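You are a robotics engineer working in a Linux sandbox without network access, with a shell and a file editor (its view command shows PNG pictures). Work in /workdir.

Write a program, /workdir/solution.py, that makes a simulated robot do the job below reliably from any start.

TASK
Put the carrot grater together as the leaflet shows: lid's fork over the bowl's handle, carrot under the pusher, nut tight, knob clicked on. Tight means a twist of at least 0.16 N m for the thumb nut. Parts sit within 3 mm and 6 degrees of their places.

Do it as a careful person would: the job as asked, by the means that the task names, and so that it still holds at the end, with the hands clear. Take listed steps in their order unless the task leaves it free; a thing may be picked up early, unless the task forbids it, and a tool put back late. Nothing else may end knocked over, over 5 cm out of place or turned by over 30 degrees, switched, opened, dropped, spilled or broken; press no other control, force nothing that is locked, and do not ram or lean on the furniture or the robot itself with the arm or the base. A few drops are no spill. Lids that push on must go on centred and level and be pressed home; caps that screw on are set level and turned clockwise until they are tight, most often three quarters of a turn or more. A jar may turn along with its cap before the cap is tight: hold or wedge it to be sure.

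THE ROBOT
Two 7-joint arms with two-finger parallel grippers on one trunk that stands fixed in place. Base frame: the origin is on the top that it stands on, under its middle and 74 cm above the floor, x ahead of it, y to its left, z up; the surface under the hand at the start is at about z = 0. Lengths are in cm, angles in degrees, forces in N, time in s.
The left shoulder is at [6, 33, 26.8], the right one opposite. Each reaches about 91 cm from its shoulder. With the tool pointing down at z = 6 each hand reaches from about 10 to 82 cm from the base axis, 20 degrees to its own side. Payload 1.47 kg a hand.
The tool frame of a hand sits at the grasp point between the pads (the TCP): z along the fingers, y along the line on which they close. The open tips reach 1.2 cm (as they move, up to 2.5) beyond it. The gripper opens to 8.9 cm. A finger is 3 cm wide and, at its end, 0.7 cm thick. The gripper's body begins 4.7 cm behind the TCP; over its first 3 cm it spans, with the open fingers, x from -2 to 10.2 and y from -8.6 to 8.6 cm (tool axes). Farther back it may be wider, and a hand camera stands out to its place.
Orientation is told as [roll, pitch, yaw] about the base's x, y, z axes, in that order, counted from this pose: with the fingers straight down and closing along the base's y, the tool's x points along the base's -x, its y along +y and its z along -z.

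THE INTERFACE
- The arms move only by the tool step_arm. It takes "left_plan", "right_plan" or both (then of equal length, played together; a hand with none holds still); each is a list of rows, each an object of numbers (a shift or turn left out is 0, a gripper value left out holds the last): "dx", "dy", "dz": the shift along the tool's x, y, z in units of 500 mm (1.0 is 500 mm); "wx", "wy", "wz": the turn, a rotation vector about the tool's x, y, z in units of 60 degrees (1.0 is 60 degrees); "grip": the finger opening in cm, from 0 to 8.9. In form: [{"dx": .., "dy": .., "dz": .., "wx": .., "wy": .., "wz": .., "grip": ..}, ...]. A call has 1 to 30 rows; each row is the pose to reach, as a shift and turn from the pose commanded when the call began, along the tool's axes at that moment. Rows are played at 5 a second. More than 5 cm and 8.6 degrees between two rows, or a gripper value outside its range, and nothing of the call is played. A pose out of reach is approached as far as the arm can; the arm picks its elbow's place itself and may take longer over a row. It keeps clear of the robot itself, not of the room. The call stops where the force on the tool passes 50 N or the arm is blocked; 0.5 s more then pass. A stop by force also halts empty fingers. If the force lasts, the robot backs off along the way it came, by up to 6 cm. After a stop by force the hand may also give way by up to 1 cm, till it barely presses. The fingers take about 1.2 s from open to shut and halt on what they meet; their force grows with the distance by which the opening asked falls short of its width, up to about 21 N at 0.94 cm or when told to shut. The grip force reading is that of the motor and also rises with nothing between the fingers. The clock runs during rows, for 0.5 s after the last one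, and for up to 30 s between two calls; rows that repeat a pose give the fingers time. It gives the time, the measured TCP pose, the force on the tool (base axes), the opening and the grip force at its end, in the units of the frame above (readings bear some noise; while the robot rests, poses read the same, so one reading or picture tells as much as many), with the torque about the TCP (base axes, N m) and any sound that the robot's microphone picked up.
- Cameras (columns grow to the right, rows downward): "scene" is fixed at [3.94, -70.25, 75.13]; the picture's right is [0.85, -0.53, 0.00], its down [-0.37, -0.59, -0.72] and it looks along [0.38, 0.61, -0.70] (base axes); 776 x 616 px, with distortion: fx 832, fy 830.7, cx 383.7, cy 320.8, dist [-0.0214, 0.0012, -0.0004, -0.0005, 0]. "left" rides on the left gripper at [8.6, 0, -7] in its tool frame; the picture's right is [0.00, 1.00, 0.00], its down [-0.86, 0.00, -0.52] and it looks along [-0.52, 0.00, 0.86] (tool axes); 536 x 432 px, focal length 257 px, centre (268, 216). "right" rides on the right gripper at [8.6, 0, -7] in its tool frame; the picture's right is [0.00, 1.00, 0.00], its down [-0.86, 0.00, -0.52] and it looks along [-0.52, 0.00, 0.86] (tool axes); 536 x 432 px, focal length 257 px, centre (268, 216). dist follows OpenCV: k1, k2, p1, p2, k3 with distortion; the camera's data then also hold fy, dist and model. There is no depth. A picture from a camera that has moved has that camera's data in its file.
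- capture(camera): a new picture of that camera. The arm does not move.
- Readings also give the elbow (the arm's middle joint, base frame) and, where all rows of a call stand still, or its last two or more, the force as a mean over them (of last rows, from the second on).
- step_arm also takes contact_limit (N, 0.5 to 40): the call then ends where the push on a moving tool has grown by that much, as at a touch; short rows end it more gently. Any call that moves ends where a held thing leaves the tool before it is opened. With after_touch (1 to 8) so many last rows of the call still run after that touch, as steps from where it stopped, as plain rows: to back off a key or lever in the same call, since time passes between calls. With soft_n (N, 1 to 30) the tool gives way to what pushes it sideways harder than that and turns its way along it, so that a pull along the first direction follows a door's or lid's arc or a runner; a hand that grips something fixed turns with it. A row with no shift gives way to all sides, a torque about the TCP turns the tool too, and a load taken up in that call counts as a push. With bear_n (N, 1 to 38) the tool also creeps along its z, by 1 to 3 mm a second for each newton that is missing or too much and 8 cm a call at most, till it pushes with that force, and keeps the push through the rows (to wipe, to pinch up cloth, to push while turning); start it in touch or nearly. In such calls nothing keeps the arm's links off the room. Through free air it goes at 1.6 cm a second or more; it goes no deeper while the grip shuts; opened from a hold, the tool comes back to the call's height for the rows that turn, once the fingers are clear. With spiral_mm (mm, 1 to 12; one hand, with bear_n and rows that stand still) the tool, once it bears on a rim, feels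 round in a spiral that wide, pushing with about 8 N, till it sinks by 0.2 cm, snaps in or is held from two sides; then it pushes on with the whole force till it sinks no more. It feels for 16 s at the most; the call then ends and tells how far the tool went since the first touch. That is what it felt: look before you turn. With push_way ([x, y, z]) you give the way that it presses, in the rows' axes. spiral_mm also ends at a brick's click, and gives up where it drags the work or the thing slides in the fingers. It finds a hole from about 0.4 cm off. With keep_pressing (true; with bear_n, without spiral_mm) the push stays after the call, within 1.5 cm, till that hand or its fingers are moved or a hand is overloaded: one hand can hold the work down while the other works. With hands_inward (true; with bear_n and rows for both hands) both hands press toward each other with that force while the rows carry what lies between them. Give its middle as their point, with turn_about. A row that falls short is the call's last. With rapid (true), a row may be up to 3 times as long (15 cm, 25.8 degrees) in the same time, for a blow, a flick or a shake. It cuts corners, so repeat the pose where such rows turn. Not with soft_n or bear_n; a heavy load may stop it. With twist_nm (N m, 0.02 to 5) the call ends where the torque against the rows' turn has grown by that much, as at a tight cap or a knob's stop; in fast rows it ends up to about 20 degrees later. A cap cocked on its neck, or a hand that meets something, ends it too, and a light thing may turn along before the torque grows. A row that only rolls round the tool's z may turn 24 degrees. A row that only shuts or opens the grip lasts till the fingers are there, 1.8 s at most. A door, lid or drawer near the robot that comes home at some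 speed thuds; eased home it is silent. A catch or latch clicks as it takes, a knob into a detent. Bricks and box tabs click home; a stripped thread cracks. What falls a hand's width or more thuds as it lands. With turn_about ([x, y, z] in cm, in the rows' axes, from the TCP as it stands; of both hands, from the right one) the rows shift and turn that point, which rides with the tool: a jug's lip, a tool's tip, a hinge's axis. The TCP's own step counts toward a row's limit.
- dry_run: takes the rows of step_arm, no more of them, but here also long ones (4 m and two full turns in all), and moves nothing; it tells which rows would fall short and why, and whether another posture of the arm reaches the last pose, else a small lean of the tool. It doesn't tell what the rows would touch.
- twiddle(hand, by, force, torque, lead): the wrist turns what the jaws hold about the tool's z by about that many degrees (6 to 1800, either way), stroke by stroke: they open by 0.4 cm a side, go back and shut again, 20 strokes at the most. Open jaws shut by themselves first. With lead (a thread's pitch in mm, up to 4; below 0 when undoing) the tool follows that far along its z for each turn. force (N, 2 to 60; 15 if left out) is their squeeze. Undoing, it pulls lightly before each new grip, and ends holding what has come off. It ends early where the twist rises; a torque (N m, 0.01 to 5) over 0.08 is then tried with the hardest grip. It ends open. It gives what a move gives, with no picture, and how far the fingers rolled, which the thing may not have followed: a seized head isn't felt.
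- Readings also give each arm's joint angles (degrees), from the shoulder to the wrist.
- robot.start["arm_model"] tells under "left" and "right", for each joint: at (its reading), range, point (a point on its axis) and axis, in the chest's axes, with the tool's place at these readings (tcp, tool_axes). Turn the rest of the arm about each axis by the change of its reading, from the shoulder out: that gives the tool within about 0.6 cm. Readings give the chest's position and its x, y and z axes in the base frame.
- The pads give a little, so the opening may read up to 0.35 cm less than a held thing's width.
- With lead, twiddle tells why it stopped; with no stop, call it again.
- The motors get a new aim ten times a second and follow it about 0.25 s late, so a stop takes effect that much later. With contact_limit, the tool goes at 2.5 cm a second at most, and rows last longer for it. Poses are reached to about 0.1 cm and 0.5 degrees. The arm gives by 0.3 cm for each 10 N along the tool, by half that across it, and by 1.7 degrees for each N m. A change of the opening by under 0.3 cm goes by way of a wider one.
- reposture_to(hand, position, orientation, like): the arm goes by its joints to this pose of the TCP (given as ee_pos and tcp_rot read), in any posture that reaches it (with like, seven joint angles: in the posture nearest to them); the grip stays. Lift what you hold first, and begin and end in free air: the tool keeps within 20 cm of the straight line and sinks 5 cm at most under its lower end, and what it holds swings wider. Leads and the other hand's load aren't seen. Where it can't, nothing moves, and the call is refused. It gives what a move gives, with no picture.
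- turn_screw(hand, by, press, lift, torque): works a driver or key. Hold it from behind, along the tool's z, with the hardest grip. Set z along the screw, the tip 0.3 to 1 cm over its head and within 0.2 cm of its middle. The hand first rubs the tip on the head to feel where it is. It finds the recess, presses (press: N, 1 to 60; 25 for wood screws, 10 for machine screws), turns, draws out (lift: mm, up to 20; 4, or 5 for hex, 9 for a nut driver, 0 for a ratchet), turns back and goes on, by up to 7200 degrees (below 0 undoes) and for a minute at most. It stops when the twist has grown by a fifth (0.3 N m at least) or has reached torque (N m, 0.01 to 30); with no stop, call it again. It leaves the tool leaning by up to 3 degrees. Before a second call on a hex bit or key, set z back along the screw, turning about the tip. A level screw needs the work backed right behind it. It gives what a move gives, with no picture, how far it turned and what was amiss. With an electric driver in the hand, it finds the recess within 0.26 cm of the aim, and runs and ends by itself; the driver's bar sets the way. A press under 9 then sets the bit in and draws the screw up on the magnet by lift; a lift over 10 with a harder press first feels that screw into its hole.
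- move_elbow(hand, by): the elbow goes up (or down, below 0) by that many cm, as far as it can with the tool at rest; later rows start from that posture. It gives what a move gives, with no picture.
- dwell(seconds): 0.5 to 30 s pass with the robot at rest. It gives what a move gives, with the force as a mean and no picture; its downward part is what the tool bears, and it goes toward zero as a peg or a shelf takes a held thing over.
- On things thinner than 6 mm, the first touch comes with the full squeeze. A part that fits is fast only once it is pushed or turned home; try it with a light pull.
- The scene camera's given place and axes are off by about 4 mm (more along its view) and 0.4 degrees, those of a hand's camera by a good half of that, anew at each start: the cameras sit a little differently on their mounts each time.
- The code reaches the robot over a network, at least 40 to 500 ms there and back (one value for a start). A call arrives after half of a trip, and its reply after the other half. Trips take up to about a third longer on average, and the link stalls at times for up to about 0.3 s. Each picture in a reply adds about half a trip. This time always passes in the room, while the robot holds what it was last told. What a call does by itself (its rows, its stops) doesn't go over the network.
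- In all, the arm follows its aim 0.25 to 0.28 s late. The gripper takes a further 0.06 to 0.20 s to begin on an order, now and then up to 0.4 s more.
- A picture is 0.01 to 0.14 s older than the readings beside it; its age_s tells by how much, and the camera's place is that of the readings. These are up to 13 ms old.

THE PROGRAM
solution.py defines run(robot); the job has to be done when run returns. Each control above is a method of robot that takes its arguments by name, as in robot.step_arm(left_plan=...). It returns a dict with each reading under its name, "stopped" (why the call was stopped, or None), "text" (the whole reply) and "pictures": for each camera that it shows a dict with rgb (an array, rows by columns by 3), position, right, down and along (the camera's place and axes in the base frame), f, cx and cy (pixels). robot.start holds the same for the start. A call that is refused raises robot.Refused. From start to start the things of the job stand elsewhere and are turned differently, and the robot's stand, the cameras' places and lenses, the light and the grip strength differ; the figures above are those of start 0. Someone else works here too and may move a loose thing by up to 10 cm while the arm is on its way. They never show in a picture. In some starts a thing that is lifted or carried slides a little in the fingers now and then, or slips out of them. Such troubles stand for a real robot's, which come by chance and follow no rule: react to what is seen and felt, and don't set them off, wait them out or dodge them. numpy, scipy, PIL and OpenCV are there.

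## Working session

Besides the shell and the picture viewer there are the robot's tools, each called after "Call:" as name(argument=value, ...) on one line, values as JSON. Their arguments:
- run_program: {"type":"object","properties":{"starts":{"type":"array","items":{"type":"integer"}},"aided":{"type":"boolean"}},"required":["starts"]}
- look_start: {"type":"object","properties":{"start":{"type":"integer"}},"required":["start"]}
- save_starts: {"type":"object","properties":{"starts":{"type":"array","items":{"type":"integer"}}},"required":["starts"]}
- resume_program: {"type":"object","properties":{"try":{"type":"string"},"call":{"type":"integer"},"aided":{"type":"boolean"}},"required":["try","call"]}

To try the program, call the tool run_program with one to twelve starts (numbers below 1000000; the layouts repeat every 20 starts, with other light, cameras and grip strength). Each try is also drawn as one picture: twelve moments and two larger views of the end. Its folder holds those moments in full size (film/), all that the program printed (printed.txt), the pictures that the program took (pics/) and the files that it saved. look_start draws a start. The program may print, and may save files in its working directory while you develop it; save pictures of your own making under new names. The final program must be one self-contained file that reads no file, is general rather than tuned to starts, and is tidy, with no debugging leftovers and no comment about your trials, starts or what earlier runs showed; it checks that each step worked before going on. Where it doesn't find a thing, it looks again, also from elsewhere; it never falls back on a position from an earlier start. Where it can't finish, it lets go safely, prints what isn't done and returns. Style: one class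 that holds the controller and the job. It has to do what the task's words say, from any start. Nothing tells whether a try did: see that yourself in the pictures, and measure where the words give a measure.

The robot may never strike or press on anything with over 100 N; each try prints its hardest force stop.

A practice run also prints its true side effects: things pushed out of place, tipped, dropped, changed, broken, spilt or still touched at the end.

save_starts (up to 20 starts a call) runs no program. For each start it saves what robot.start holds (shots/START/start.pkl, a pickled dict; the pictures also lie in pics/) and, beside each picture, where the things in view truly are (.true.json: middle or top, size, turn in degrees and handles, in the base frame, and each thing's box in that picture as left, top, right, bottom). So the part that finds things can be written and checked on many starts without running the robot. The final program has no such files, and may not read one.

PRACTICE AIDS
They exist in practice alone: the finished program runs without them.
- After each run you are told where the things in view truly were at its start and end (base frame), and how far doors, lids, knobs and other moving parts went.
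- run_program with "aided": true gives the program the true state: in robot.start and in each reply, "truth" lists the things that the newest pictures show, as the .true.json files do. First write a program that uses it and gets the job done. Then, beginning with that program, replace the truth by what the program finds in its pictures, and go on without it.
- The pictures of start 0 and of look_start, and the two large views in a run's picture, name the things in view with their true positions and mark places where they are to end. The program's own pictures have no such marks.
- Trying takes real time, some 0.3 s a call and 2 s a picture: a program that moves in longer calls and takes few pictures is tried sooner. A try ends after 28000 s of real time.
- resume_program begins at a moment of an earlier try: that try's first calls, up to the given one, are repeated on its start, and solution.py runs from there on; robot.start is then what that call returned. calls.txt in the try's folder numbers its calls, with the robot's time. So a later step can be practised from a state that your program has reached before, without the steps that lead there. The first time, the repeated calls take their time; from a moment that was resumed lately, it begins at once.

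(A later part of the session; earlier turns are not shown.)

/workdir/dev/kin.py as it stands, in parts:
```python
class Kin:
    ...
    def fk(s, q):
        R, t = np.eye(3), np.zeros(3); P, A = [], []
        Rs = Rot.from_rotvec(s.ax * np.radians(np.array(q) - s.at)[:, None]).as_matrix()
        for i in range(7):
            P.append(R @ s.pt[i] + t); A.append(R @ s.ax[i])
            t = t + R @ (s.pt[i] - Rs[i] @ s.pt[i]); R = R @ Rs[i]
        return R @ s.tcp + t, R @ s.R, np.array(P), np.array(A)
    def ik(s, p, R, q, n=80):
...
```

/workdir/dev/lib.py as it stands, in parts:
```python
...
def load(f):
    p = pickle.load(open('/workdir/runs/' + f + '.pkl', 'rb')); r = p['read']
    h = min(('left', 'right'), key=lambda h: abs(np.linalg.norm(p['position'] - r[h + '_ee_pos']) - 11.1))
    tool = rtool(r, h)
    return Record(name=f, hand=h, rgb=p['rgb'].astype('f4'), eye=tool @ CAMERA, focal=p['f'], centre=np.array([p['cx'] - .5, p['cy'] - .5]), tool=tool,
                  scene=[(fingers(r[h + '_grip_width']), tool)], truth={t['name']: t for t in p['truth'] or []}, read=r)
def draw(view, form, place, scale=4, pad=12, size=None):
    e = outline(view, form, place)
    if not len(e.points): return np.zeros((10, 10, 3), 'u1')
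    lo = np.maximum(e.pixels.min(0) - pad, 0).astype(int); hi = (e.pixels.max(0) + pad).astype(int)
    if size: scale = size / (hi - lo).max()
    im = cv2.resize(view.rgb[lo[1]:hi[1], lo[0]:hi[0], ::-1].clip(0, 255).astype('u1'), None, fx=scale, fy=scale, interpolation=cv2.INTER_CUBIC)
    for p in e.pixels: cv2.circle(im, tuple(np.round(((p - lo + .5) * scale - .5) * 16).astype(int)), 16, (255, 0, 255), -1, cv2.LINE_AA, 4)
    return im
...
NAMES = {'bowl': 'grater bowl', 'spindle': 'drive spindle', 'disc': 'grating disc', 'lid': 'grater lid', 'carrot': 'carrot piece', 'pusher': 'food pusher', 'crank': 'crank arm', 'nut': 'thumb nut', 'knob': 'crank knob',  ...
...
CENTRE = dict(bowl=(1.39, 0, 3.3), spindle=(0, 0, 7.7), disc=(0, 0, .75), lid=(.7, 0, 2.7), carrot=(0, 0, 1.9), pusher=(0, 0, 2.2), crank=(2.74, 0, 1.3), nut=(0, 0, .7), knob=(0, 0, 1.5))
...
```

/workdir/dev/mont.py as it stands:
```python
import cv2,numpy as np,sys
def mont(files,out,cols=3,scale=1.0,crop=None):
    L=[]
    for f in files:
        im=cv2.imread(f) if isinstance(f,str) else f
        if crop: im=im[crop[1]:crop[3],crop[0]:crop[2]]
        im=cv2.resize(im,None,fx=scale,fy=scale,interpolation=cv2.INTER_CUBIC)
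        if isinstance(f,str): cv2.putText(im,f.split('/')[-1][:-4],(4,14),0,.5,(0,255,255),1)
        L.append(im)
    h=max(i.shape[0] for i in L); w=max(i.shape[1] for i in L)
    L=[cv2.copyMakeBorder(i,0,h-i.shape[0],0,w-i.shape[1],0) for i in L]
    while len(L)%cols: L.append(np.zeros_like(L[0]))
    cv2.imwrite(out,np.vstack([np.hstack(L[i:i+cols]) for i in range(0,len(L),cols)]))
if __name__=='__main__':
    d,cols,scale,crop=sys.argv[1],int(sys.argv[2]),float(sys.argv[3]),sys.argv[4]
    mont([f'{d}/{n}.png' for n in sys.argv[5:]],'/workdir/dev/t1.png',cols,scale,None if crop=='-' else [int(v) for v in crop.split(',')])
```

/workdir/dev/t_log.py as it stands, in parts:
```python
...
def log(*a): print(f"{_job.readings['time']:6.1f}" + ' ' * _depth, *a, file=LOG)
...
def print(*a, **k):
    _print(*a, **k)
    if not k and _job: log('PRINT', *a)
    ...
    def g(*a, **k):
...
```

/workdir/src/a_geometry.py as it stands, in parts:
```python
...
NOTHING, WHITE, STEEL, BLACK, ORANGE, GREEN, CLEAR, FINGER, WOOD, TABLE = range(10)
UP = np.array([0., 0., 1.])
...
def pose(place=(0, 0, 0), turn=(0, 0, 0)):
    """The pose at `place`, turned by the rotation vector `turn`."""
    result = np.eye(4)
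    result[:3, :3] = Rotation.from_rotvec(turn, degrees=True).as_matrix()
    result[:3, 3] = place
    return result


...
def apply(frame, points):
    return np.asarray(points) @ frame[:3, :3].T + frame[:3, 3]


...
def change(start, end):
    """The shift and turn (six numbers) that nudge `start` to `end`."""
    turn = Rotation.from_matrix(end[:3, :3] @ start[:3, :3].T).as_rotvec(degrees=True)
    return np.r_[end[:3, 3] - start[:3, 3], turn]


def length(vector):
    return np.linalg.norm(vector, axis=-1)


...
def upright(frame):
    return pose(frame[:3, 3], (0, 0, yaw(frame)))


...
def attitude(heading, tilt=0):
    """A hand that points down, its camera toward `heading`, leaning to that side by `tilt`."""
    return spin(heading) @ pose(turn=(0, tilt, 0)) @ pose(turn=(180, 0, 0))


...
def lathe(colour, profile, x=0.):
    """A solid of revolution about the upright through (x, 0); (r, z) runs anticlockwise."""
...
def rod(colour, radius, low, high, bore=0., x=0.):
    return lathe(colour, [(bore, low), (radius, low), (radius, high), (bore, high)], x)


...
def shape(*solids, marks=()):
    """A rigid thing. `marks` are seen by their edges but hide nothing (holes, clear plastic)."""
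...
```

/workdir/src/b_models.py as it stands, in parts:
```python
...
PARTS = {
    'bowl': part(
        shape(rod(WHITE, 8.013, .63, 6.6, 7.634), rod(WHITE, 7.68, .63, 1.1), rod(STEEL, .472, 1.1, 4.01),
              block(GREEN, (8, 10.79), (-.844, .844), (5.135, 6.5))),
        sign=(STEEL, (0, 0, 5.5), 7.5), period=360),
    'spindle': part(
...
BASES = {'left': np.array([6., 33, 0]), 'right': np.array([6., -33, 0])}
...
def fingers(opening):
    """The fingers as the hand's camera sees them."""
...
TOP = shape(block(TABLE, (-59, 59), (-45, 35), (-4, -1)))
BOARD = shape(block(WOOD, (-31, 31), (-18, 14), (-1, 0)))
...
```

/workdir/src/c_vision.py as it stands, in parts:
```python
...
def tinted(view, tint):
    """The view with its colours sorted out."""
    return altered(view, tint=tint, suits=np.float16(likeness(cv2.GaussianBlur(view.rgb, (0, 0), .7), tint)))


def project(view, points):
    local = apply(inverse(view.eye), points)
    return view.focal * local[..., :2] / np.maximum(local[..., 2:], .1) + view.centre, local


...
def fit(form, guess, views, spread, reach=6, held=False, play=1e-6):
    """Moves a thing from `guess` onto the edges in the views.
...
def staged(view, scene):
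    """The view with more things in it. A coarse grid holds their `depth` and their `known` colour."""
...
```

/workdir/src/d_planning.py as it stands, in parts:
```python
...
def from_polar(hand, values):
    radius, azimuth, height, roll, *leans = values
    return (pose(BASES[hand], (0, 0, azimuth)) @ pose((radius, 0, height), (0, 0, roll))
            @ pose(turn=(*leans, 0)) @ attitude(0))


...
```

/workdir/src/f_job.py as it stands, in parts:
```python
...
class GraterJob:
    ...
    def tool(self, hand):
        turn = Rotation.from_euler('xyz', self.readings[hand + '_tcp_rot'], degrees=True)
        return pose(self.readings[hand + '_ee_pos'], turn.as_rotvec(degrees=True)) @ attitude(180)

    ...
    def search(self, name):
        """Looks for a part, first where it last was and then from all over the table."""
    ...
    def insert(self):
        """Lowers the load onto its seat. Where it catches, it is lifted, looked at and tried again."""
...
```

```bash
cd /workdir; for r in 015 017 018 019 020 023; do echo == $r; tail -n 22 runs/${r}_start0/printed.txt | cut -c1-215 | grep -v "^ *TRUE" | tail -n 13; done
```

```text
== 015
[-59.2, -21.3, 98.4, 112.4, 23.0, 66.2, -39.7]
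{'name': 'thumb nut', 'centre': [39.3, 3.0, 19.9], 'size': [2.6, 2.6, 1.4], 'yaw': -83.0, 'tilt': 0, 'foot_top_z': [19.2, 20.6]}
   exact [0.  0.1 1.5] [-0.13 -0.06 -0.1 ]
   exact [0.13 0.01 0.  ] [-0.13 -0.06 -0.1 ]
   exact [-0.05 -0.01  0.02] [0.14 0.38 0.4 ]
   exact end [-0.04 -0.03  0.  ] [-0.13 -0.06 -0.1 ]
down 5 [39.27, 2.9, 19.23] [0.1, -0.1, -110.1] F [0.9, -0.6, 1.3] T [0.02, -0.01, 0.03] g 2.44 t 293.6 ["stopped in row 6 (right hand): the force on the tool changed by as much as was asked; the commanded po
[39.21, 2.99, 19.18] [-0.2, 0.1, 69.8] F [0.6, 0.9, 0.0] T [0.02, 0.02, 0.0] g 3.75 t 313.2 ['fingers rolled: 360.0', 'strokes: 3']
[39.16, 3.09, 19.16] [-0.4, 0.3, 70.0] F [-0.1, 0.4, -0.2] T [0.01, -0.02, 0.01] g 3.75 t 339.9 ['fingers rolled: 360.0', 'strokes: 3']
[39.13, 3.07, 19.2] [-0.8, 0.2, 69.8] F [-0.7, 0.6, 0.0] T [0.01, -0.01, 0.0] g 3.75 t 367.4 ['fingers rolled: 360.0', 'strokes: 3']
[39.02, 3.1, 19.17] [-1.3, 0.5, 69.5] F [-0.1, 0.1, 0.0] T [-0.01, 0.0, -0.02] g 3.73 t 394.1 ['fingers rolled: 360.0', 'strokes: 3']
== 017
   R [-3.6, 1.8, 0.7] [0.02, 0.07, 0.01]
call {} [39.51, 2.59, 18.32] [0.4, 0.4, 115.6] F [2.5, -1.5, -1.4] T [-0.04, 0.09, 0.21] g 2.39 t 469.2 []
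   R [-3.7, 0.8, 0.7] [0.02, 0.05, 0.04]
call {} [39.53, 2.53, 18.35] [0.3, 0.4, 112.6] F [2.1, 0.5, 0.0] T [0.02, -0.03, 0.18] g 2.39 t 470.7 []
   R [-3.5, 0.0, 0.6] [0.01, 0.04, 0.02]
call {} [39.5, 2.55, 18.35] [0.2, 0.5, 109.5] F [2.3, -0.9, 2.0] T [-0.02, -0.02, 0.18] g 2.39 t 472.2 []
   R [-3.3, 0.7, 0.6] [-0.02, 0.07, 0.04]
call {} [39.52, 2.55, 18.35] [0.3, 0.5, 106.5] F [1.7, 0.0, 0.1] T [0.01, 0.06, 0.19] g 2.39 t 473.7 []
   R [-3.6, 0.9, 1.3] [-0.03, 0.04, 0.0]
call {} [39.55, 2.54, 18.35] [0.4, 0.4, 103.9] F [1.3, 0.7, -0.3] T [0.0, 0.03, 0.18] g 2.39 t 475.2 []
   R [-2.5, 0.6, 0.7] [0.0, 0.05, -0.03]
call {} [39.51, 2.52, 18.35] [0.3, 0.4, 100.6] F [1.0, -2.1, -0.1] T [-0.12, 0.12, 0.16] g 2.39 t 476.7 []
   R [-2.4, 0.7, -0.5] [-0.01, 0.0, 0.01]
== 018
   exact end [-0.06 -0.01  0.  ] [ 0.   0.1 -0.1]
grip right 0 2.35 21.3 F [0.4, 0.3, 0.6] t 504.0 None
   exact [-0.    0.03  0.8 ] [-0.  -0.1 -0.1]
   exact [-0.17 -0.07 -0.06] [-0.  -0.1 -0.1]
   exact [ 0.02  0.08 -0.07] [-0.  -0.1 -0.1]
   exact end [ 0.03 -0.05  0.02] [0.3 0.3 0.4]
down 4 [39.25, -3.15, 20.47] [-0.3, -0.3, -179.6] F [0.3, -0.1, 1.1] T [-0.02, 0.01, -0.02] g 2.35 t 518.6 ["stopped in row 6 (right hand): the force on the tool changed by as much as was asked; the commande
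call {} [39.16, -3.14, 20.45] [-0.3, -0.3, -179.6] F [-0.3, 0.3, 3.0] T [-0.04, 0.03, 0.01] g 2.35 t 519.9 []
call {} [39.15, -3.15, 20.44] [-0.3, -0.3, -179.6] F [-0.4, 0.1, 4.5] T [-0.01, -0.01, 0.02] g 2.35 t 521.1 []
call {} [39.19, -3.12, 20.41] [-0.3, -0.3, -179.6] F [-0.7, -2.5, 6.9] T [-0.04, 0.05, 0.0] g 2.35 t 522.4 []
call {} [39.2, -3.08, 20.42] [-0.3, -0.3, -179.6] F [-0.1, -2.5, 6.4] T [-0.06, 0.03, 0.01] g 2.35 t 523.7 []
call {} [39.2, -3.0, 20.39] [-0.3, -0.3, -179.6] F [0.3, -2.2, 7.9] T [-0.07, 0.08, 0.0] g 2.35 t 525.0 []
call {} [39.23, -3.01, 20.27] [-0.3, -0.3, -179.6] F [0.4, -3.3, 10.1] T [-0.1, 0.05, -0.01] g 2.35 t 526.3 []
== 019
call {'bear_n': 4, 'spiral_mm': 3, 'push_way': [0.003490651415223732, -8.470329472543003e-22, 0.9999939076577904]} [39.27, -2.92, 20.34] [0.1, -0.4, 179.4] F [-0.9, -1.3, 3.7] T [-0.05, 0.05, -0.02] g 2.33 t 538.1 [
call {} [39.25, -2.93, 20.31] [0.0, -0.3, -179.5] F [-0.2, -1.3, 7.6] T [-0.01, 0.04, -0.01] g 2.33 t 539.4 []
call {} [39.26, -2.89, 20.29] [0.0, -0.3, -179.5] F [0.2, 0.7, 8.3] T [-0.05, 0.02, -0.02] g 2.33 t 540.7 []
call {} [39.31, -2.9, 20.26] [-0.1, -0.3, -179.5] F [0.6, -1.3, 9.4] T [-0.1, 0.01, 0.0] g 2.33 t 542.0 []
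call {} [39.36, -2.81, 20.21] [-0.1, -0.2, -179.5] F [0.2, -1.7, 11.7] T [-0.06, 0.06, -0.03] g 2.33 t 543.3 []
call {} [39.4, -2.73, 20.12] [-0.2, -0.2, -179.4] F [1.3, 0.3, 10.9] T [-0.07, 0.06, -0.01] g 2.33 t 544.6 []
call {} [39.49, -2.66, 19.9] [-0.3, -0.1, -179.4] F [1.6, 1.1, 11.6] T [-0.04, 0.1, 0.03] g 2.33 t 545.9 []
call {} [39.45, -2.65, 19.79] [-0.4, -0.2, -179.4] F [1.4, 1.3, 10.8] T [-0.01, 0.09, 0.0] g 2.33 t 547.2 []
call {} [39.43, -2.63, 19.58] [-0.3, -0.2, -179.4] F [1.7, 1.9, 8.6] T [0.02, 0.07, -0.02] g 2.33 t 548.5 []
call {} [39.43, -2.68, 19.31] [-0.3, -0.2, -179.4] F [2.0, 2.3, 7.0] T [0.03, 0.08, -0.06] g 2.33 t 549.8 []
call {} [39.4, -2.71, 19.07] [-0.2, -0.3, -179.5] F [1.8, 2.3, 4.9] T [0.07, 0.07, -0.05] g 2.33 t 551.1 []
== 020
(array([35.05, 29.56, 29.99]), array([[-0.94263575,  0.33381951,  0.00154259],
       [ 0.33380483,  0.94262247, -0.00610082],
       [-0.00349065, -0.00523593, -0.9999802 ]])) (array([39.01, -2.99, 22.04]), array([[ 0.99999695, -0.00174228,  0.00174837],
       [-0.00174533, -0.99999696,  0.00174228],
       [ 0.00174533, -0.00174533, -0.99999695]])) [41.5, -42.1, -25.1, 137.1, -16.3, 82.3, -175.0]
[33.00559478  2.31244061 32.83403899] [[ 0.00000000e+00  1.00000000e+00 -1.06419364e-16]
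 [ 5.81708235e-01  0.00000000e+00 -8.13397523e-01]
 [-8.13397523e-01 -1.11022302e-16 -5.81708235e-01]]
repo [33.04, 2.3, 32.89] [-0.2, -54.4, -90.1] F [0.6, 0.0, -0.5] T [-0.02, 0.01, 0.01] g 8.82 t 527.3 [] [17.6, -34.6, 8.8, 146.8, 66.2, 59.4, 83.3]
== 023
call {} [38.88, -2.91, 19.35] [-0.1, 0.1, 179.9] F [-0.4, -0.3, 0.2] T [-0.02, 0.0, 0.02] g 2.33 t 529.2 []
call {} [38.92, -2.89, 19.11] [-0.1, 0.1, 179.9] F [-0.2, 0.0, -0.4] T [0.0, -0.02, 0.01] g 2.33 t 530.5 []
call {} [38.92, -2.89, 19.06] [-0.1, 0.1, 179.9] F [0.1, 0.2, 1.3] T [0.0, 0.03, 0.01] g 2.33 t 531.8 []
call {} [38.93, -2.89, 18.95] [-0.1, 0.1, 180.0] F [-1.1, -0.8, 2.7] T [-0.01, 0.05, 0.0] g 2.33 t 533.1 ['heard: snap']
call {} [38.95, -2.9, 18.95] [-0.1, 0.1, 180.0] F [-0.2, -1.2, 3.9] T [-0.06, 0.08, 0.01] g 2.33 t 534.4 []
call {} [39.01, -2.9, 18.98] [-0.2, 0.1, 180.0] F [-1.4, -2.5, 6.0] T [-0.02, 0.07, 0.01] g 2.33 t 535.6 []
call {} [39.14, -2.96, 18.94] [-0.4, 0.2, 179.9] F [-1.4, -2.1, 10.0] T [0.05, 0.08, 0.02] g 2.33 t 536.9 []
call {} [39.22, -2.95, 18.97] [-0.4, 0.3, 179.9] F [-1.1, -4.8, 13.7] T [-0.01, 0.04, 0.03] g 2.33 t 538.2 []
call {} [39.33, -2.9, 18.96] [-0.4, 0.4, 179.8] F [-2.6, -6.1, 18.3] T [-0.12, 0.04, -0.02] g 2.33 t 539.5 []
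call {} [39.42, -2.93, 18.94] [-0.4, 0.5, 179.8] F [-1.1, -7.5, 19.7] T [-0.11, 0.0, 0.03] g 2.33 t 540.8 []
call {} [39.42, -2.93, 18.94] [-0.4, 0.5, 179.8] F [-1.2, -6.7, 19.8] T [-0.15, -0.02, 0.03] g 2.33 t 542.1 []
```

```bash
cd /workdir; export OMP_NUM_THREADS=1 OPENBLAS_NUM_THREADS=1; cat >> dev/lib.py <<'E'

def snap(run, n, without=None):
    d = pickle.load(open(f'/workdir/runs/{run}/s{n:03d}.pkl', 'rb')); s = Record(**d); s.rgb = np.float32(s.rgb)
    s.truth = {k: t for t in d['truth'] or [] for k, m in NAMES.items() if t['name'] == m}
    scene = [(fingers(s.opening), s.tool)] + list(zip((TOP, BOARD), s.ground)) + [(PARTS[k].form, p) for k, p in s.places.items() if k != without]
    s.eye = s.tool @ s.mount[s.hand]; s.tints = s.tint; s.scene = []; s.depth = np.inf; s.known = NOTHING
    if s.hand not in s.tints: return None
    return staged(tinted(s, s.tints[s.hand]), scene)
E
cat > /tmp/a2.py <<'E'
import sys,re; sys.path.insert(0,'/workdir/dev')
from lib import *
np.set_printoptions(precision=2)
for run in ('030_start5','030_start15'):
    name=None
    for l in open(f'/workdir/runs/{run}/log.txt'):
        m=re.search(r'> install (\w+)',l)
        if m: name=m[1]; k=0
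        m=re.search(r'#(\d+) ',l)
        if m and name and k<2:
            k+=1; v=snap(run,int(m[1]),name)
            if name not in v.places or name not in v.truth: continue
            t=v.truth[name]; g=v.places[name].copy(); g[2,3]=round(g[2,3])-.02
            a=fit(PARTS[name].form,g,[v],(.3,.3,.001,.01,.01,5)); b=fit(PARTS[name].form,a.pose,[v],(.3,.3,.3,.01,.01,5))
            R=upright(v.tool@attitude(0))[:3,:3].T
            print(run[4:],m[1],name,'dist %.0f'%length(v.eye[:3,3]-t['centre']),'zfixed err',R@(apply(a.pose,CENTRE[name])-t['centre']),'s%.2f'%a.support,'free',R@(apply(b.pose,CENTRE[name])-t['centre']),'s%.2f'%b.support)
E
python3 /tmp/a2.py
```

```text
start5 17 spindle dist 21 zfixed err [-0.06 -0.03 -0.02] s0.75 free [-0.04 -0.03  0.14] s0.75
start5 18 spindle dist 13 zfixed err [-0.06 -0.04 -0.02] s0.71 free [-0.06 -0.05  0.01] s0.71
start5 24 disc dist 18 zfixed err [ 0.02  0.01 -0.07] s0.75 free [ 0.02  0.01 -0.07] s0.76
start5 25 disc dist 13 zfixed err [ 0.    0.02 -0.07] s0.78 free [ 0.    0.02 -0.05] s0.79
start5 34 lid dist 18 zfixed err [-0.04  0.05 -0.02] s0.66 free [-0.05  0.05 -0.06] s0.66
start5 35 lid dist 15 zfixed err [-0.02  0.07 -0.02] s0.70 free [-0.02  0.07 -0.02] s0.71
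start5 41 carrot dist 16 zfixed err [ 0.02 -0.04 -0.02] s0.56 free [-0.08 -0.04 -0.17] s0.52
start5 42 carrot dist 12 zfixed err [-0.04 -0.02 -0.02] s0.75 free [-0.03 -0.02 -0.  ] s0.75
start5 48 pusher dist 18 zfixed err [ 0.03  0.   -0.02] s0.63 free [-0.07 -0.   -0.29] s0.67
start5 49 pusher dist 13 zfixed err [ 0.08  0.01 -0.02] s0.62 free [-0.01  0.01 -0.17] s0.64
start5 56 crank dist 16 zfixed err [ 0.04  0.04 -0.02] s0.48 free [0.14 0.05 0.04] s0.46
start5 57 crank dist 14 zfixed err [ 0.07  0.05 -0.02] s0.48 free [ 0.09  0.06 -0.02] s0.51
start5 63 nut dist 16 zfixed err [-0.    0.04 -0.02] s0.65 free [0.02 0.04 0.01] s0.65
start5 64 nut dist 12 zfixed err [-0.02  0.   -0.02] s0.42 free [-0.04  0.   -0.05] s0.44
start15 17 spindle dist 23 zfixed err [-0.04  0.   -0.02] s0.64 free [-0.02  0.01  0.03] s0.64
start15 18 spindle dist 15 zfixed err [-0.07 -0.02 -0.02] s0.61 free [-0.11 -0.02 -0.09] s0.63
start15 24 disc dist 18 zfixed err [-0.01  0.04 -0.07] s0.81 free [-0.01  0.04 -0.01] s0.85
start15 25 disc dist 13 zfixed err [-0.01  0.09 -0.07] s0.70 free [-0.01  0.08 -0.  ] s0.82
start15 39 lid dist 15 zfixed err [-0.07 -0.05 -0.02] s0.62 free [-0.05 -0.04  0.06] s0.70
start15 40 lid dist 10 zfixed err [-0.1  -0.04 -0.02] s0.68 free [-0.07 -0.05  0.03] s0.73
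start15 46 carrot dist 17 zfixed err [-0.07 -0.04 -0.02] s0.74 free [-0.06 -0.04 -0.01] s0.74
start15 47 carrot dist 13 zfixed err [-0.15 -0.01 -0.02] s0.67 free [-0.04 -0.01  0.06] s0.75
start15 53 pusher dist 17 zfixed err [-0.02 -0.02 -0.02] s0.62 free [-0.08 -0.02 -0.13] s0.69
start15 54 pusher dist 13 zfixed err [-0.08 -0.01 -0.02] s0.56 free [-0.17 -0.01 -0.11] s0.56
start15 64 crank dist 17 zfixed err [-0.    0.05 -0.02] s0.56 free [0.01 0.05 0.08] s0.57
start15 65 crank dist 17 zfixed err [-0.05 -0.05 -0.02] s0.63 free [-0.04 -0.05  0.14] s0.66
```

```bash
cd /workdir; export OMP_NUM_THREADS=1 OPENBLAS_NUM_THREADS=1; grep -A12 "install carrot" runs/030_start15/log.txt | tail -4 | cut -c1-200;  grep -A4 "#49" runs/030_start15/log.txt | cut -c1-200; cat > /tmp/a3.py <<'E'
import sys,re; sys.path.insert(0,'/workdir/dev')
from lib import *
ims=[]
for run,ns in (('030_start5',(20,27,37,44,51,59,82)),('030_start15',(20,33,42,49,56))):
    for n in ns:
        v=snap(run,n); name,grip=v.load
        ims.append(draw(v,PARTS[name].form,v.tool@grip,size=330,pad=25))
H=max(i.shape[0] for i in ims); W=max(i.shape[1] for i in ims)
out=np.zeros((3*H,4*W,3),'u1')
for k,i in enumerate(ims): out[k//4*H:k//4*H+i.shape[0],k%4*W:k%4*W+i.shape[1]]=i
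cv2.imwrite('/tmp/o.png',out)
E
python3 /tmp/a3.py
```

```text
 499.0   #48 left [22.64 -4.61  9.89] h-60 t-0 TRUE [22.7, -4.7, 7.8] y-166.0 t0
 499.0   held [-0.    0.01  0.    0.02  0.13  0.  ] s0.69 [-0.    0.01  0.    0.03  0.18  0.04] s0.68 e121
 499.0  > insert 
 509.1   #49 left [39.14  2.51 17.39] h-49 t1 TRUE [39.2, 2.5, 15.7] y-151.0 t1
 509.1   #49 left [39.14  2.51 17.39] h-49 t1 TRUE [39.2, 2.5, 15.7] y-151.0 t1
 509.1   refit lid <1> <1> = fit([39.15 -2.13  6.43] y-90.4 l0.2 s0.76 e460) 
 509.1   held [-0.03  0.   -0.04 -0.03  0.09  0.  ] s0.34 [ 0.03  0.01 -0.47  0.14  0.39  0.1 ] s0.65 e115
 516.7   play left <19> = True {'contact_limit': 2.5} at [39.22  2.5  14.69] h-48 t2 err [0.01 0.01 0.  ] F [0.1, 0.0, -0.5] T [0.02, 0.0, -0.02] g 2.68   H 5.11
 516.7  > let_go 
```

View /tmp/o.png

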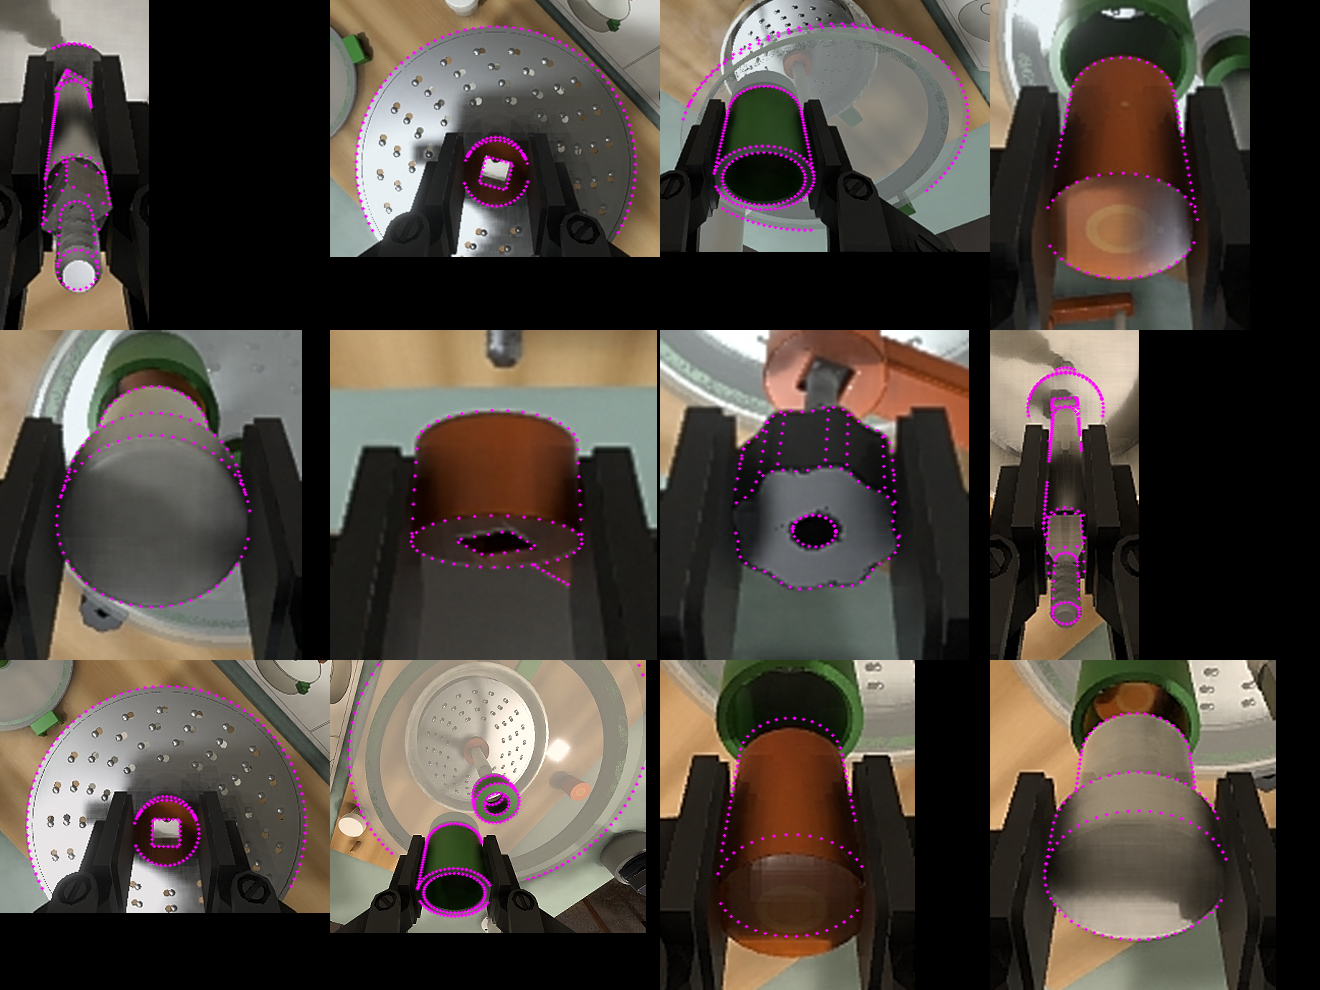

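```bash
cd /workdir; export OMP_NUM_THREADS=1 OPENBLAS_NUM_THREADS=1; cat > /tmp/a4.py <<'E'
import sys,re; sys.path.insert(0,'/workdir/dev')
from lib import *
ims=[]
def crop(v,place,size=330,pad=8):
    p=project(v,apply(place,PARTS['pusher'].form.edges[:,0]))[0]; lo=np.maximum(p.min(0)-pad,0).astype(int); hi=(p.max(0)+pad).astype(int); s=size/(hi-lo).max()
    return cv2.resize(v.rgb[lo[1]:hi[1],lo[0]:hi[0],::-1].astype('u1'),None,fx=s,fy=s,interpolation=cv2.INTER_CUBIC)
for run,ns in (('030_start5',(48,49,53,55,59,63)),('030_start15',(53,54,61,62,63))):
    for n in ns:
        v=snap(run,n)
        try: ims.append(crop(v,v.places['pusher']))
        except Exception as e: print(n,e)
H=max(i.shape[0] for i in ims); W=max(i.shape[1] for i in ims)
out=np.zeros((3*H,4*W,3),'u1')
for k,i in enumerate(ims): out[k//4*H:k//4*H+i.shape[0],k%4*W:k%4*W+i.shape[1]]=i
cv2.imwrite('/tmp/o.png',out)
E
python3 /tmp/a4.py
```

```text
63 OpenCV(4.12.0) /io/opencv/modules/imgproc/src/resize.cpp:4208: error: (-215:Assertion failed) !ssize.empty() in function 'resize'
```

View /tmp/o.png

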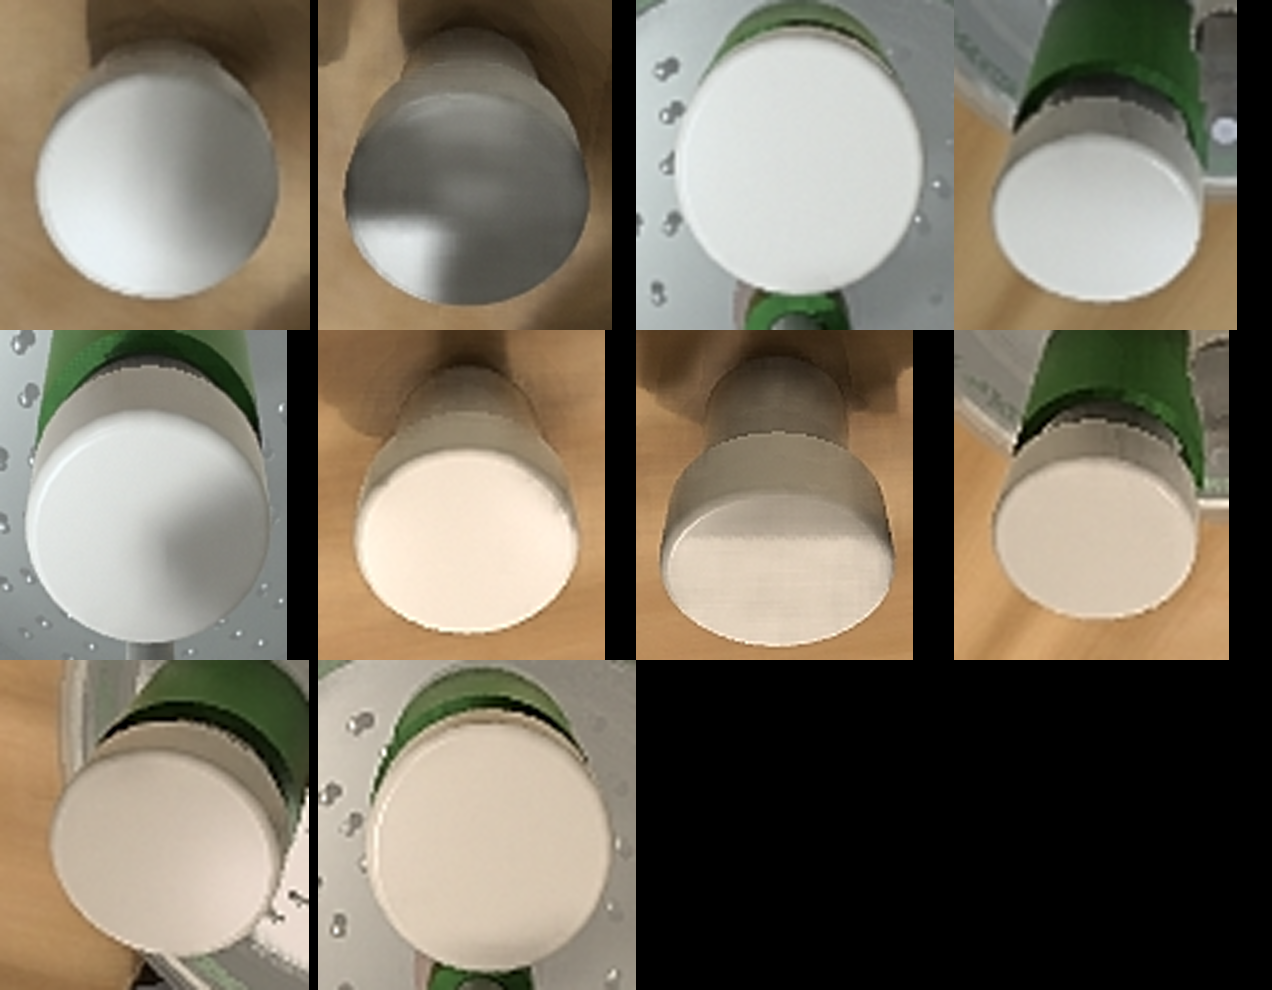

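```bash
cd /workdir; export OMP_NUM_THREADS=1 OPENBLAS_NUM_THREADS=1; cat > /tmp/a5.py <<'E'
import sys,re,itertools; sys.path.insert(0,'/workdir/dev')
from lib import *
np.set_printoptions(precision=2)
V=[snap(r,n,'pusher') for r,ns in (('030_start5',(48,49,50,51,52)),('030_start15',(53,54,55,56,57))) for n in ns]
for c,r,low,b in itertools.product((0,.1,.18),(1.87,1.9),(3.18,),(0,.12)):
    cap=lathe(WHITE,[(0,low),(r,low),(r,4.4-c),(r-c,4.4),(0,4.4)]) if c else rod(WHITE,r,low,4.385)
    form=shape(rod(WHITE,1.5,b,low),cap); E=[];S=[]
    for v in V:
        t=v.truth['pusher']; g=pose(np.array(t['centre'])-(0,0,2.2))
        f=fit(form,g,[v],(.3,.3,.3,.3,.3,5)); E.append(upright(v.tool@attitude(0))[:3,:3].T@(f.pose[:3,3]-g[:3,3])); S.append(f.support)
    print(c,r,low,b,np.mean(E,0),np.std(E,0),round(np.mean(S),3))
E
python3 /tmp/a5.py
```

```text
0 1.87 3.18 0 [-0.05  0.   -0.06] [0.07 0.03 0.05] 0.515
0 1.87 3.18 0.12 [-0.04 -0.   -0.06] [0.04 0.03 0.05] 0.531
0 1.9 3.18 0 [-0.11 -0.   -0.17] [0.07 0.03 0.06] 0.56
0 1.9 3.18 0.12 [-0.09 -0.01 -0.16] [0.06 0.03 0.06] 0.567
0.1 1.87 3.18 0 [-0.    0.    0.09] [0.06 0.03 0.07] 0.474
0.1 1.87 3.18 0.12 [ 0.02 -0.    0.1 ] [0.04 0.03 0.06] 0.488
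0.1 1.9 3.18 0 [-0.07 -0.   -0.03] [0.04 0.03 0.04] 0.492
0.1 1.9 3.18 0.12 [-0.04 -0.   -0.01] [0.03 0.03 0.04] 0.506
0.18 1.87 3.18 0 [ 0.03 -0.    0.18] [0.05 0.03 0.09] 0.439
0.18 1.87 3.18 0.12 [ 0.06 -0.    0.2 ] [0.03 0.03 0.08] 0.446
0.18 1.9 3.18 0 [-0.03 -0.01  0.07] [0.04 0.03 0.08] 0.452
0.18 1.9 3.18 0.12 [ 0.01 -0.    0.1 ] [0.03 0.03 0.07] 0.464
```

```bash
cd /workdir; export OMP_NUM_THREADS=1 OPENBLAS_NUM_THREADS=1; sed -i 's/^for c,r,low,b in .*/for c,r,low,b in itertools.product((0,.03,.06),(1.85,1.87),(3.18,3.25),(.12,)):/; s/^    cap=.*/    cap=lathe(WHITE,[(0,low),(1.9,low),(r,4.4-c),(0,4.4-c)])/' /tmp/a5.py; python3 /tmp/a5.py
cat > dev/slide.py <<'E'
import sys,re; sys.path.insert(0,'/workdir/dev')
from lib import *
np.set_printoptions(precision=2)
rng=np.random.default_rng(0)
def held(form,grip,views):
    firm = fit(form, grip, views, (.02, .02, .02, .3, .3, .3), held=True)
    loose = fit(form, grip, views, (.4, .2, .4, 3, 6, 5), 14, held=True)
    return (loose if loose.support > 1.08 * firm.support else firm).pose
if len(sys.argv)>1: exec(open(sys.argv[1]).read())
for run,ns in (('030_start5',(20,27,37,44,51,59,82)),('030_start15',(20,33,42,56))):
    for n in ns:
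        v=snap(run,n); name,grip=v.load; k=PARTS[name]; o=[]; t0=time.time()
        grip=fit(k.form, grip, [v], (.02, .02, .02, .3, .3, .3), held=True).pose
        for sh,tu in (((0,0,0),0),((.2,0,0),0),((-.2,0,0),0),((.5,0,0),0),((-.5,0,0),0),((0,0,.5),0),((0,0,-.5),0),((-.35,0,.35),0),((.35,0,-.35),0),((.6,0,.6),0),((0,0,0),6),((0,0,0),-6),((0,0,0),12)):
            g=pose((0,0,2))@pose(sh,(0,tu,0))@pose((0,0,-2))@grip
            e=change(grip,held(k.form,g,[v])); o.append(f'{length(e[:2]):.2f}/{length(e[3:5]):.0f}')
        print(f'{name:8s}',*o,f'{(time.time()-t0)/13:.2f}s')
E
python3 dev/slide.py
```

```text
0 1.85 3.18 0.12 [-0.05 -0.01 -0.06] [0.04 0.03 0.03] 0.547
0 1.85 3.25 0.12 [-0.04 -0.   -0.04] [0.04 0.03 0.04] 0.528
0 1.87 3.18 0.12 [-0.08 -0.01 -0.11] [0.04 0.03 0.04] 0.549
0 1.87 3.25 0.12 [-0.06 -0.   -0.09] [0.04 0.03 0.05] 0.539
0.03 1.85 3.18 0.12 [-0.04 -0.01 -0.02] [0.03 0.03 0.04] 0.541
0.03 1.85 3.25 0.12 [-0.02 -0.    0.  ] [0.03 0.03 0.04] 0.532
0.03 1.87 3.18 0.12 [-0.06 -0.01 -0.07] [0.04 0.03 0.05] 0.554
0.03 1.87 3.25 0.12 [-0.04 -0.   -0.05] [0.04 0.03 0.05] 0.534
0.06 1.85 3.18 0.12 [-0.02 -0.01  0.02] [0.03 0.02 0.04] 0.543
0.06 1.85 3.25 0.12 [-0.01 -0.    0.05] [0.03 0.03 0.04] 0.524
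0.06 1.87 3.18 0.12 [-0.04 -0.   -0.02] [0.04 0.03 0.05] 0.548
0.06 1.87 3.25 0.12 [-0.03 -0.   -0.01] [0.03 0.03 0.05] 0.525
spindle  0.01/0 0.10/1 0.07/2 0.21/2 0.41/4 0.42/2 0.12/3 0.12/1 0.28/0 0.53/4 0.12/5 0.57/2 0.18/13 0.25s
disc     0.00/0 0.02/0 0.02/0 0.00/0 0.00/0 0.00/0 0.00/0 0.00/0 0.00/0 0.18/5 0.00/0 0.00/0 0.14/4 0.16s
lid      0.00/0 0.02/0 0.02/0 0.05/1 0.05/1 0.02/1 0.05/1 0.06/1 0.05/1 0.57/1 0.02/1 0.00/0 0.31/9 0.28s
carrot   0.02/0 0.10/0 0.05/0 0.05/0 0.05/0 0.05/0 0.55/4 0.05/0 0.05/0 0.91/4 0.05/0 0.05/0 0.05/0 0.14s
pusher   0.01/0 0.03/1 0.02/0 0.03/1 0.11/4 0.02/1 0.03/1 0.02/1 0.03/1 0.34/2 0.02/1 0.02/1 0.02/1 0.20s
crank    0.01/0 0.10/1 0.09/0 0.09/3 0.11/1 0.11/1 0.10/1 0.11/1 0.10/1 0.43/10 0.10/0 0.11/1 0.09/0 0.15s
nut      0.01/0 0.08/4 0.07/4 0.08/2 0.19/5 0.06/4 0.07/3 0.06/4 0.10/4 0.61/4 0.08/4 0.08/4 0.08/4 0.21s
spindle  0.01/0 0.13/0 0.09/0 0.04/1 0.05/3 0.19/2 0.22/3 0.01/1 0.28/0 0.37/4 0.06/4 0.20/2 0.47/6 0.22s
disc     0.00/0 0.02/0 0.02/0 0.00/1 0.00/1 0.00/1 0.00/1 0.00/1 0.00/1 0.04/1 0.00/1 0.00/1 0.12/3 0.16s
lid      0.00/0 0.01/0 0.02/0 0.08/2 0.08/2 0.08/2 0.00/0 0.08/2 0.00/0 0.34/3 0.00/0 0.09/2 0.29/4 0.21s
pusher   0.01/0 0.10/1 0.10/1 0.01/0 0.03/1 0.04/2 0.02/1 0.04/2 0.05/1 0.38/4 0.03/1 0.04/2 0.04/2 0.15s
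```

```bash
cd /workdir; export OMP_NUM_THREADS=1 OPENBLAS_NUM_THREADS=1; cat > /tmp/a6.py <<'E'
import sys,re; sys.path.insert(0,'/workdir/dev')
from lib import *
Rot=Rotation
exec(open('/workdir/dev/kin.py').read())
d=pickle.load(open(glob.glob('/workdir/shots/*/start.pkl')[0],'rb')); K=Kin(d['arm_model']['right'])
np.set_printoptions(precision=0)
def bend(hand,tools):
    offset, axis = tools[..., :3, 3] - BASES[hand], tools[..., :3, 2]
    wrist=offset-27*axis-27*UP
    near=length(wrist[...,:2]); far=length(wrist)
    slope=np.interp(far,(15,30,45,60,70),SL)-np.degrees(np.arctan2(wrist[...,2],near))
    f=np.r_[wrist[:2]/near*np.cos(np.radians(slope)),-np.sin(np.radians(slope))]
    return np.degrees(np.arccos(f@axis)),near,far,slope
SL=(75,66,57,42,28)
for r,z,roll,t in [(20,4,0,0),(30,4,0,0),(45,4,0,0),(60,4,0,0),(70,4,0,0),(45,20,0,0),(30,25,0,0),(45,9,0,-30),(45,9,40,-30),(45,9,90,-30),(45,9,130,-30),(35,9,60,-30),(24,4,90,-30),(24,4,0,30),(45,14,-80,-90),(45,14,-45,-90),(45,14,0,-90),(55,14,-45,-90),(45,14,-130,-90),(40,16,-115,60),(40,16,60,-90)]:
    q=np.array([0,0,0,120,0,70,0.])
    for s in np.linspace(0,1,8):
        T=from_polar('right',(45+(r-45)*s,30,20+(z-20)*s,roll*s,0,t*s)); q,e=K.ik(T[:3,3],T[:3,:3],q,30)
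    c,C,P,A=K.fk(q)
    print(r,z,roll,t,q,round(e,2),'f slope %.0f'%np.degrees(np.arcsin(-abs(A[4][2]))),'model',np.array(bend('right',T)))
E
python3 /tmp/a6.py
```

```text
20 4 0 0 [ 30. -33.   0. 183.   0.  31.   0.] 0.0 f slope -59 model [30. 20. 20. 60.]
30 4 0 0 [ 30.  -8.   0. 163.   0.  25.   0.] 0.0 f slope -65 model [32. 30. 30. 58.]
45 4 0 0 [ 30.  15.   0. 133.   0.  32.   0.] 0.0 f slope -58 model [38. 45. 45. 52.]
60 4 0 0 [30. 38.  0. 95.  0. 47.  0.] 0.0 f slope -43 model [52. 60. 60. 38.]
70 4 0 0 [30. 61.  0. 55. -0. 64.  0.] 0.0 f slope -26 model [65. 70. 70. 25.]
45 20 0 0 [ 30.  -2.   0. 124.   0.  58.   0.] 0.0 f slope -32 model [61. 45. 49. 29.]
30 25 0 0 [ 30. -35.   0. 144.   0.  70.   0.] 0.0 f slope -20 model [69. 30. 39. 21.]
45 9 0 -30 [ 30.   3.  -0. 156.   0.  -9.  -0.] 0.0 f slope -69 model [ 5. 32. 32. 55.]
45 9 40 -30 [  28.    3.   -0.  144.   65.   22. -102.] 0.0 f slope -57 model [29. 36. 36. 54.]
45 9 90 -30 [  18.   14.   -0.  126.   38.   53. -128.] 0.0 f slope -50 model [57. 47. 47. 48.]
45 9 130 -30 [  21.   24.    0.  109.   20.   72. -150.] 0.0 f slope -43 model [74. 55. 55. 41.]
35 9 60 -30 [  19.  -11.   -0.  158.   55.   35. -117.] 0.0 f slope -57 model [41. 31. 31. 55.]
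24 4 90 -30 [  11.  -11.   -0.  166.   43.   44. -146.] 0.0 f slope -66 model [46. 28. 28. 67.]
24 4 0 30 [ 30.   3.   0. 149.   0.  58.   0.] 0.0 f slope -62 model [59. 38. 38. 61.]
45 14 -80 -90 [ 62.  36.  -0. 116. -70. 100. 154.] 0.0 f slope -62 model [99. 48. 50. 67.]
45 14 -45 -90 [  62.   20.    0.  146. -103.   87.  166.] 0.0 f slope -76 model [89. 32. 35. 85.]
45 14 0 -90 [  30.   51.    0.  151.    0. -112.   -0.] 0.0 f slope -68 model [107.  18.  22. 107.]
55 14 -45 -90 [  54.   29.    0.  129. -110.   82.  159.] 0.0 f slope -68 model [86. 41. 43. 76.]
45 14 -130 -90 [ 51.  67.  -0.  58. -44. 136. 145.] 0.0 f slope -35 model [128.  66.  67.  43.]
40 16 -115 60 [  2.  -1.  -0. 144.  69.  68.  40.] 0.0 f slope -53 model [70. 37. 37. 58.]
40 16 60 -90 [  -8.   18.   -0.  143.   82.   93. -161.] 0.0 f slope -71 model [92. 35. 37. 79.]
```

```bash
cd /workdir; grep -h -o "stopped in row [0-9]* ([a-z]* hand): [^\"]*" runs/0[12]*/printed.txt | sed 's/row [0-9]*/row N/' | sort | uniq -c | sort -rn | head -8 | cut -c1-400; grep -h -o "would fall short[^}]*" runs/0[012]*/printed.txt | head -8 | cut -c1-400; grep "play left <12>" runs/030_start5/log.txt | tail -2
```

```text
      2 stopped in row N (right hand): the force on the tool changed by as much as was asked; the commanded po
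      1 stopped in row N (right hand): the force on the tool changed by as much as was asked; the commanded pose n
      1 stopped in row N (right hand): the force on the tool changed by as much as was asked; the commande
      1 stopped in row N (left hand): the force on the tool changed by as much as was asked; the commanded pose
      1 stopped in row N (left hand): the force on the tool changed by as much as was asked; the commanded p
would fall short: row 1, 2, 3 (row 1: joint 2, 7 at its end (1 is at the shoulder); short by 3.2 cm and 0.0 degrees; another posture of the arm reaches the last pose)', 'right hand would fall short': 'row 1, 2, 3 (row 1: joint 2, 7 at its end (1 is at the shoulder); short by 3.2 cm and 0.0 degrees; another posture of the arm reaches the last pose)', 'truth': [{'name': 'drive spindle', 'centre': [3
1136.7  play left <12> = False {'twist_nm': 0.23} at [ 39.26 -16.9   18.82] h47 t0 err [ 0.01  0.03 -0.02] F [-3.9, 1.1, 0.5] T [-0.06, -0.04, -0.16] g 2.58 stopped in row 2 (left hand): the torque grew by the amount  
1142.2  play left <12> = False {'twist_nm': 0.23} at [ 39.34 -16.86  18.81] h48 t0 err [ 0.08  0.06 -0.03] F [-2.6, 1.4, -0.2] T [-0.09, -0.01, -0.17] g 2.62 stopped in row 2 (left hand): the torque grew by the amount  
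```

```bash
cd /workdir; cat > solution.py <<'E'
import numpy as np
def run(robot):
    r = robot.start
    z = r['right_ee_pos'][2]
    r = robot.step_arm(right_plan=[dict(dy=.3*(i+1)/8, dx=.2*(i+1)/8) for i in range(8)])
    r = robot.step_arm(right_plan=[dict(dz=(z-5.5)/50*(i+1)/10, grip=2.) for i in range(10)])
    for k in range(14):
        r = robot.step_arm(right_plan=[dict(dz=.09/50*(i+1)) for i in range(30)], contact_limit=2.5)
        if k in (0, 1): print(r['text'][:420])
        a = r['right_ee_pos'], r['right_tcp_rot']
        r = robot.step_arm(right_plan=[dict(dz=-.01)] * 2)
        print(a, r['right_ee_pos'])
E
```

```text
(no output)
```

Call:
run_program(starts=[5])

```text
start 5: the program ran to its end; ended at 49 s after 30 calls; force stops 0; side effects: none; picture: runs/031_start5/film.png
truly, at the start (base frame, cm): drive spindle middle [44.3, 13.6, 8.7], turned 88.0 degrees; grating disc middle [49.6, -47.9, 1.8], turned 85.0 degrees; grater lid middle [26.6, 3.6, 3.7], turned -19.0 degrees; carrot piece middle [28.6, -52.3, 1.9], turned 65.0 degrees; food pusher middle [46.9, -3.8, 3.2], turned -153.0 degrees; crank arm middle [14.4, -25.1, 1.3], turned -47.0 degrees; thumb nut middle [27.4, -20.6, 1.7], turned -11.0 degrees; crank knob middle [18.3, -41.6, 1.5], turned 110.0 degrees; grater bowl middle [39.2, -18.4, 4.3], turned -90.0 degrees; grater board middle [37.2, -17.0, 1.9], turned -90.0 degrees; leaflet middle [64.2, -17.0, 13.3], turned -90.0 degrees
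truly, at the end (base frame, cm): drive spindle middle [44.3, 13.6, 8.7], turned 88.0 degrees; grating disc middle [49.6, -47.9, 1.8], turned 85.0 degrees; grater lid middle [26.6, 3.6, 3.7], turned -19.0 degrees; carrot piece middle [28.6, -52.3, 1.9], turned 65.0 degrees; food pusher middle [46.9, -3.8, 3.2], turned -153.0 degrees; crank arm middle [14.4, -25.1, 1.3], turned -47.0 degrees; thumb nut middle [27.4, -20.6, 1.7], turned -11.0 degrees; crank knob middle [18.3, -41.6, 1.5], turned 110.0 degrees; grater board middle [37.2, -17.0, 1.9], turned -90.0 degrees; grater bowl middle [39.2, -18.4, 4.3], turned -90.0 degrees; leaflet middle [64.2, -17.0, 13.3], turned -90.0 degrees
time: 6.8
left_ee_pos: [37.66, 10.71, 34.17]
left_tcp_rot: [0.0, 0.0, 0.0]
left_wrist_force: [-0.3, -0.7, 0.6]
left_torque: [0.02, 0.0, 0.01]
left_grip_width: 8.91
left_gripper_force: 0.1
left_joint angles: [49.9, -18.2, -12.3, 116.3, -3.9, 81.5, -141.2]
left_elbow: [4.21, 37.14, 56.56]
right_ee_pos: [24.66, -3.21, 5.12]
right_tcp_rot: [-0.1, 0.0, 0.1]
right_wrist_force: [0.3, 0.2, -0.3]
right_torque: [0.01, 0.0, 0.0
([24.66, -3.21, 5.12], [-0.1, 0.0, 0.1]) [24.61, -3.33, 5.56]
time: 9.9
left_ee_pos: [37.66, 10.7, 34.17]
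left_tcp_rot: [0.0, 0.0, 0.0]
left_wrist_force: [-0.2, 1.1, -0.3]
left_torque: [0.05, 0.0, 0.04]
left_grip_width: 8.91
left_gripper_force: 0.1
left_joint angles: [49.9, -18.2, -12.3, 116.3, -3.9, 81.5, -141.2]
left_elbow: [4.21, 37.14, 56.56]
right_ee_pos: [24.63, -3.26, 5.12]
right_tcp_rot: [-0.1, 0.0, 0.1]
right_wrist_force: [-0.8, 0.1, 0.9]
right_torque: [-0.01, 0.04, 0.
([24.63, -3.26, 5.12], [-0.1, 0.0, 0.1]) [24.58, -3.12, 5.61]
([24.68, -3.22, 5.12], [-0.1, 0.0, 0.1]) [24.68, -3.17, 5.59]
([24.68, -3.24, 5.12], [-0.1, 0.0, 0.1]) [24.69, -3.19, 5.56]
([24.7, -3.2, 5.11], [-0.1, 0.0, 0.1]) [24.67, -3.21, 5.55]
([24.65, -3.27, 5.11], [-0.1, 0.0, 0.1]) [24.62, -3.29, 5.65]
([24.66, -3.25, 5.11], [-0.1, 0.0, 0.1]) [24.66, -3.27, 5.55]
([24.68, -3.24, 5.12], [-0.1, 0.0, 0.1]) [24.73, -3.15, 5.63]
([24.68, -3.19, 5.13], [-0.1, 0.0, 0.1]) [24.62, -3.32, 5.65]
([24.69, -3.24, 5.13], [-0.1, 0.0, 0.1]) [24.57, -3.2, 5.67]
([24.71, -3.24, 5.11], [-0.1, 0.0, 0.1]) [24.64, -3.29, 5.66]
([24.68, -3.26, 5.13], [-0.1, 0.0, 0.1]) [24.65, -3.27, 5.61]
([24.66, -3.24, 5.13], [-0.1, 0.0, 0.1]) [24.65, -3.28, 5.62]
([24.68, -3.22, 5.12], [-0.1, 0.0, 0.1]) [24.6, -3.15, 5.61]
```

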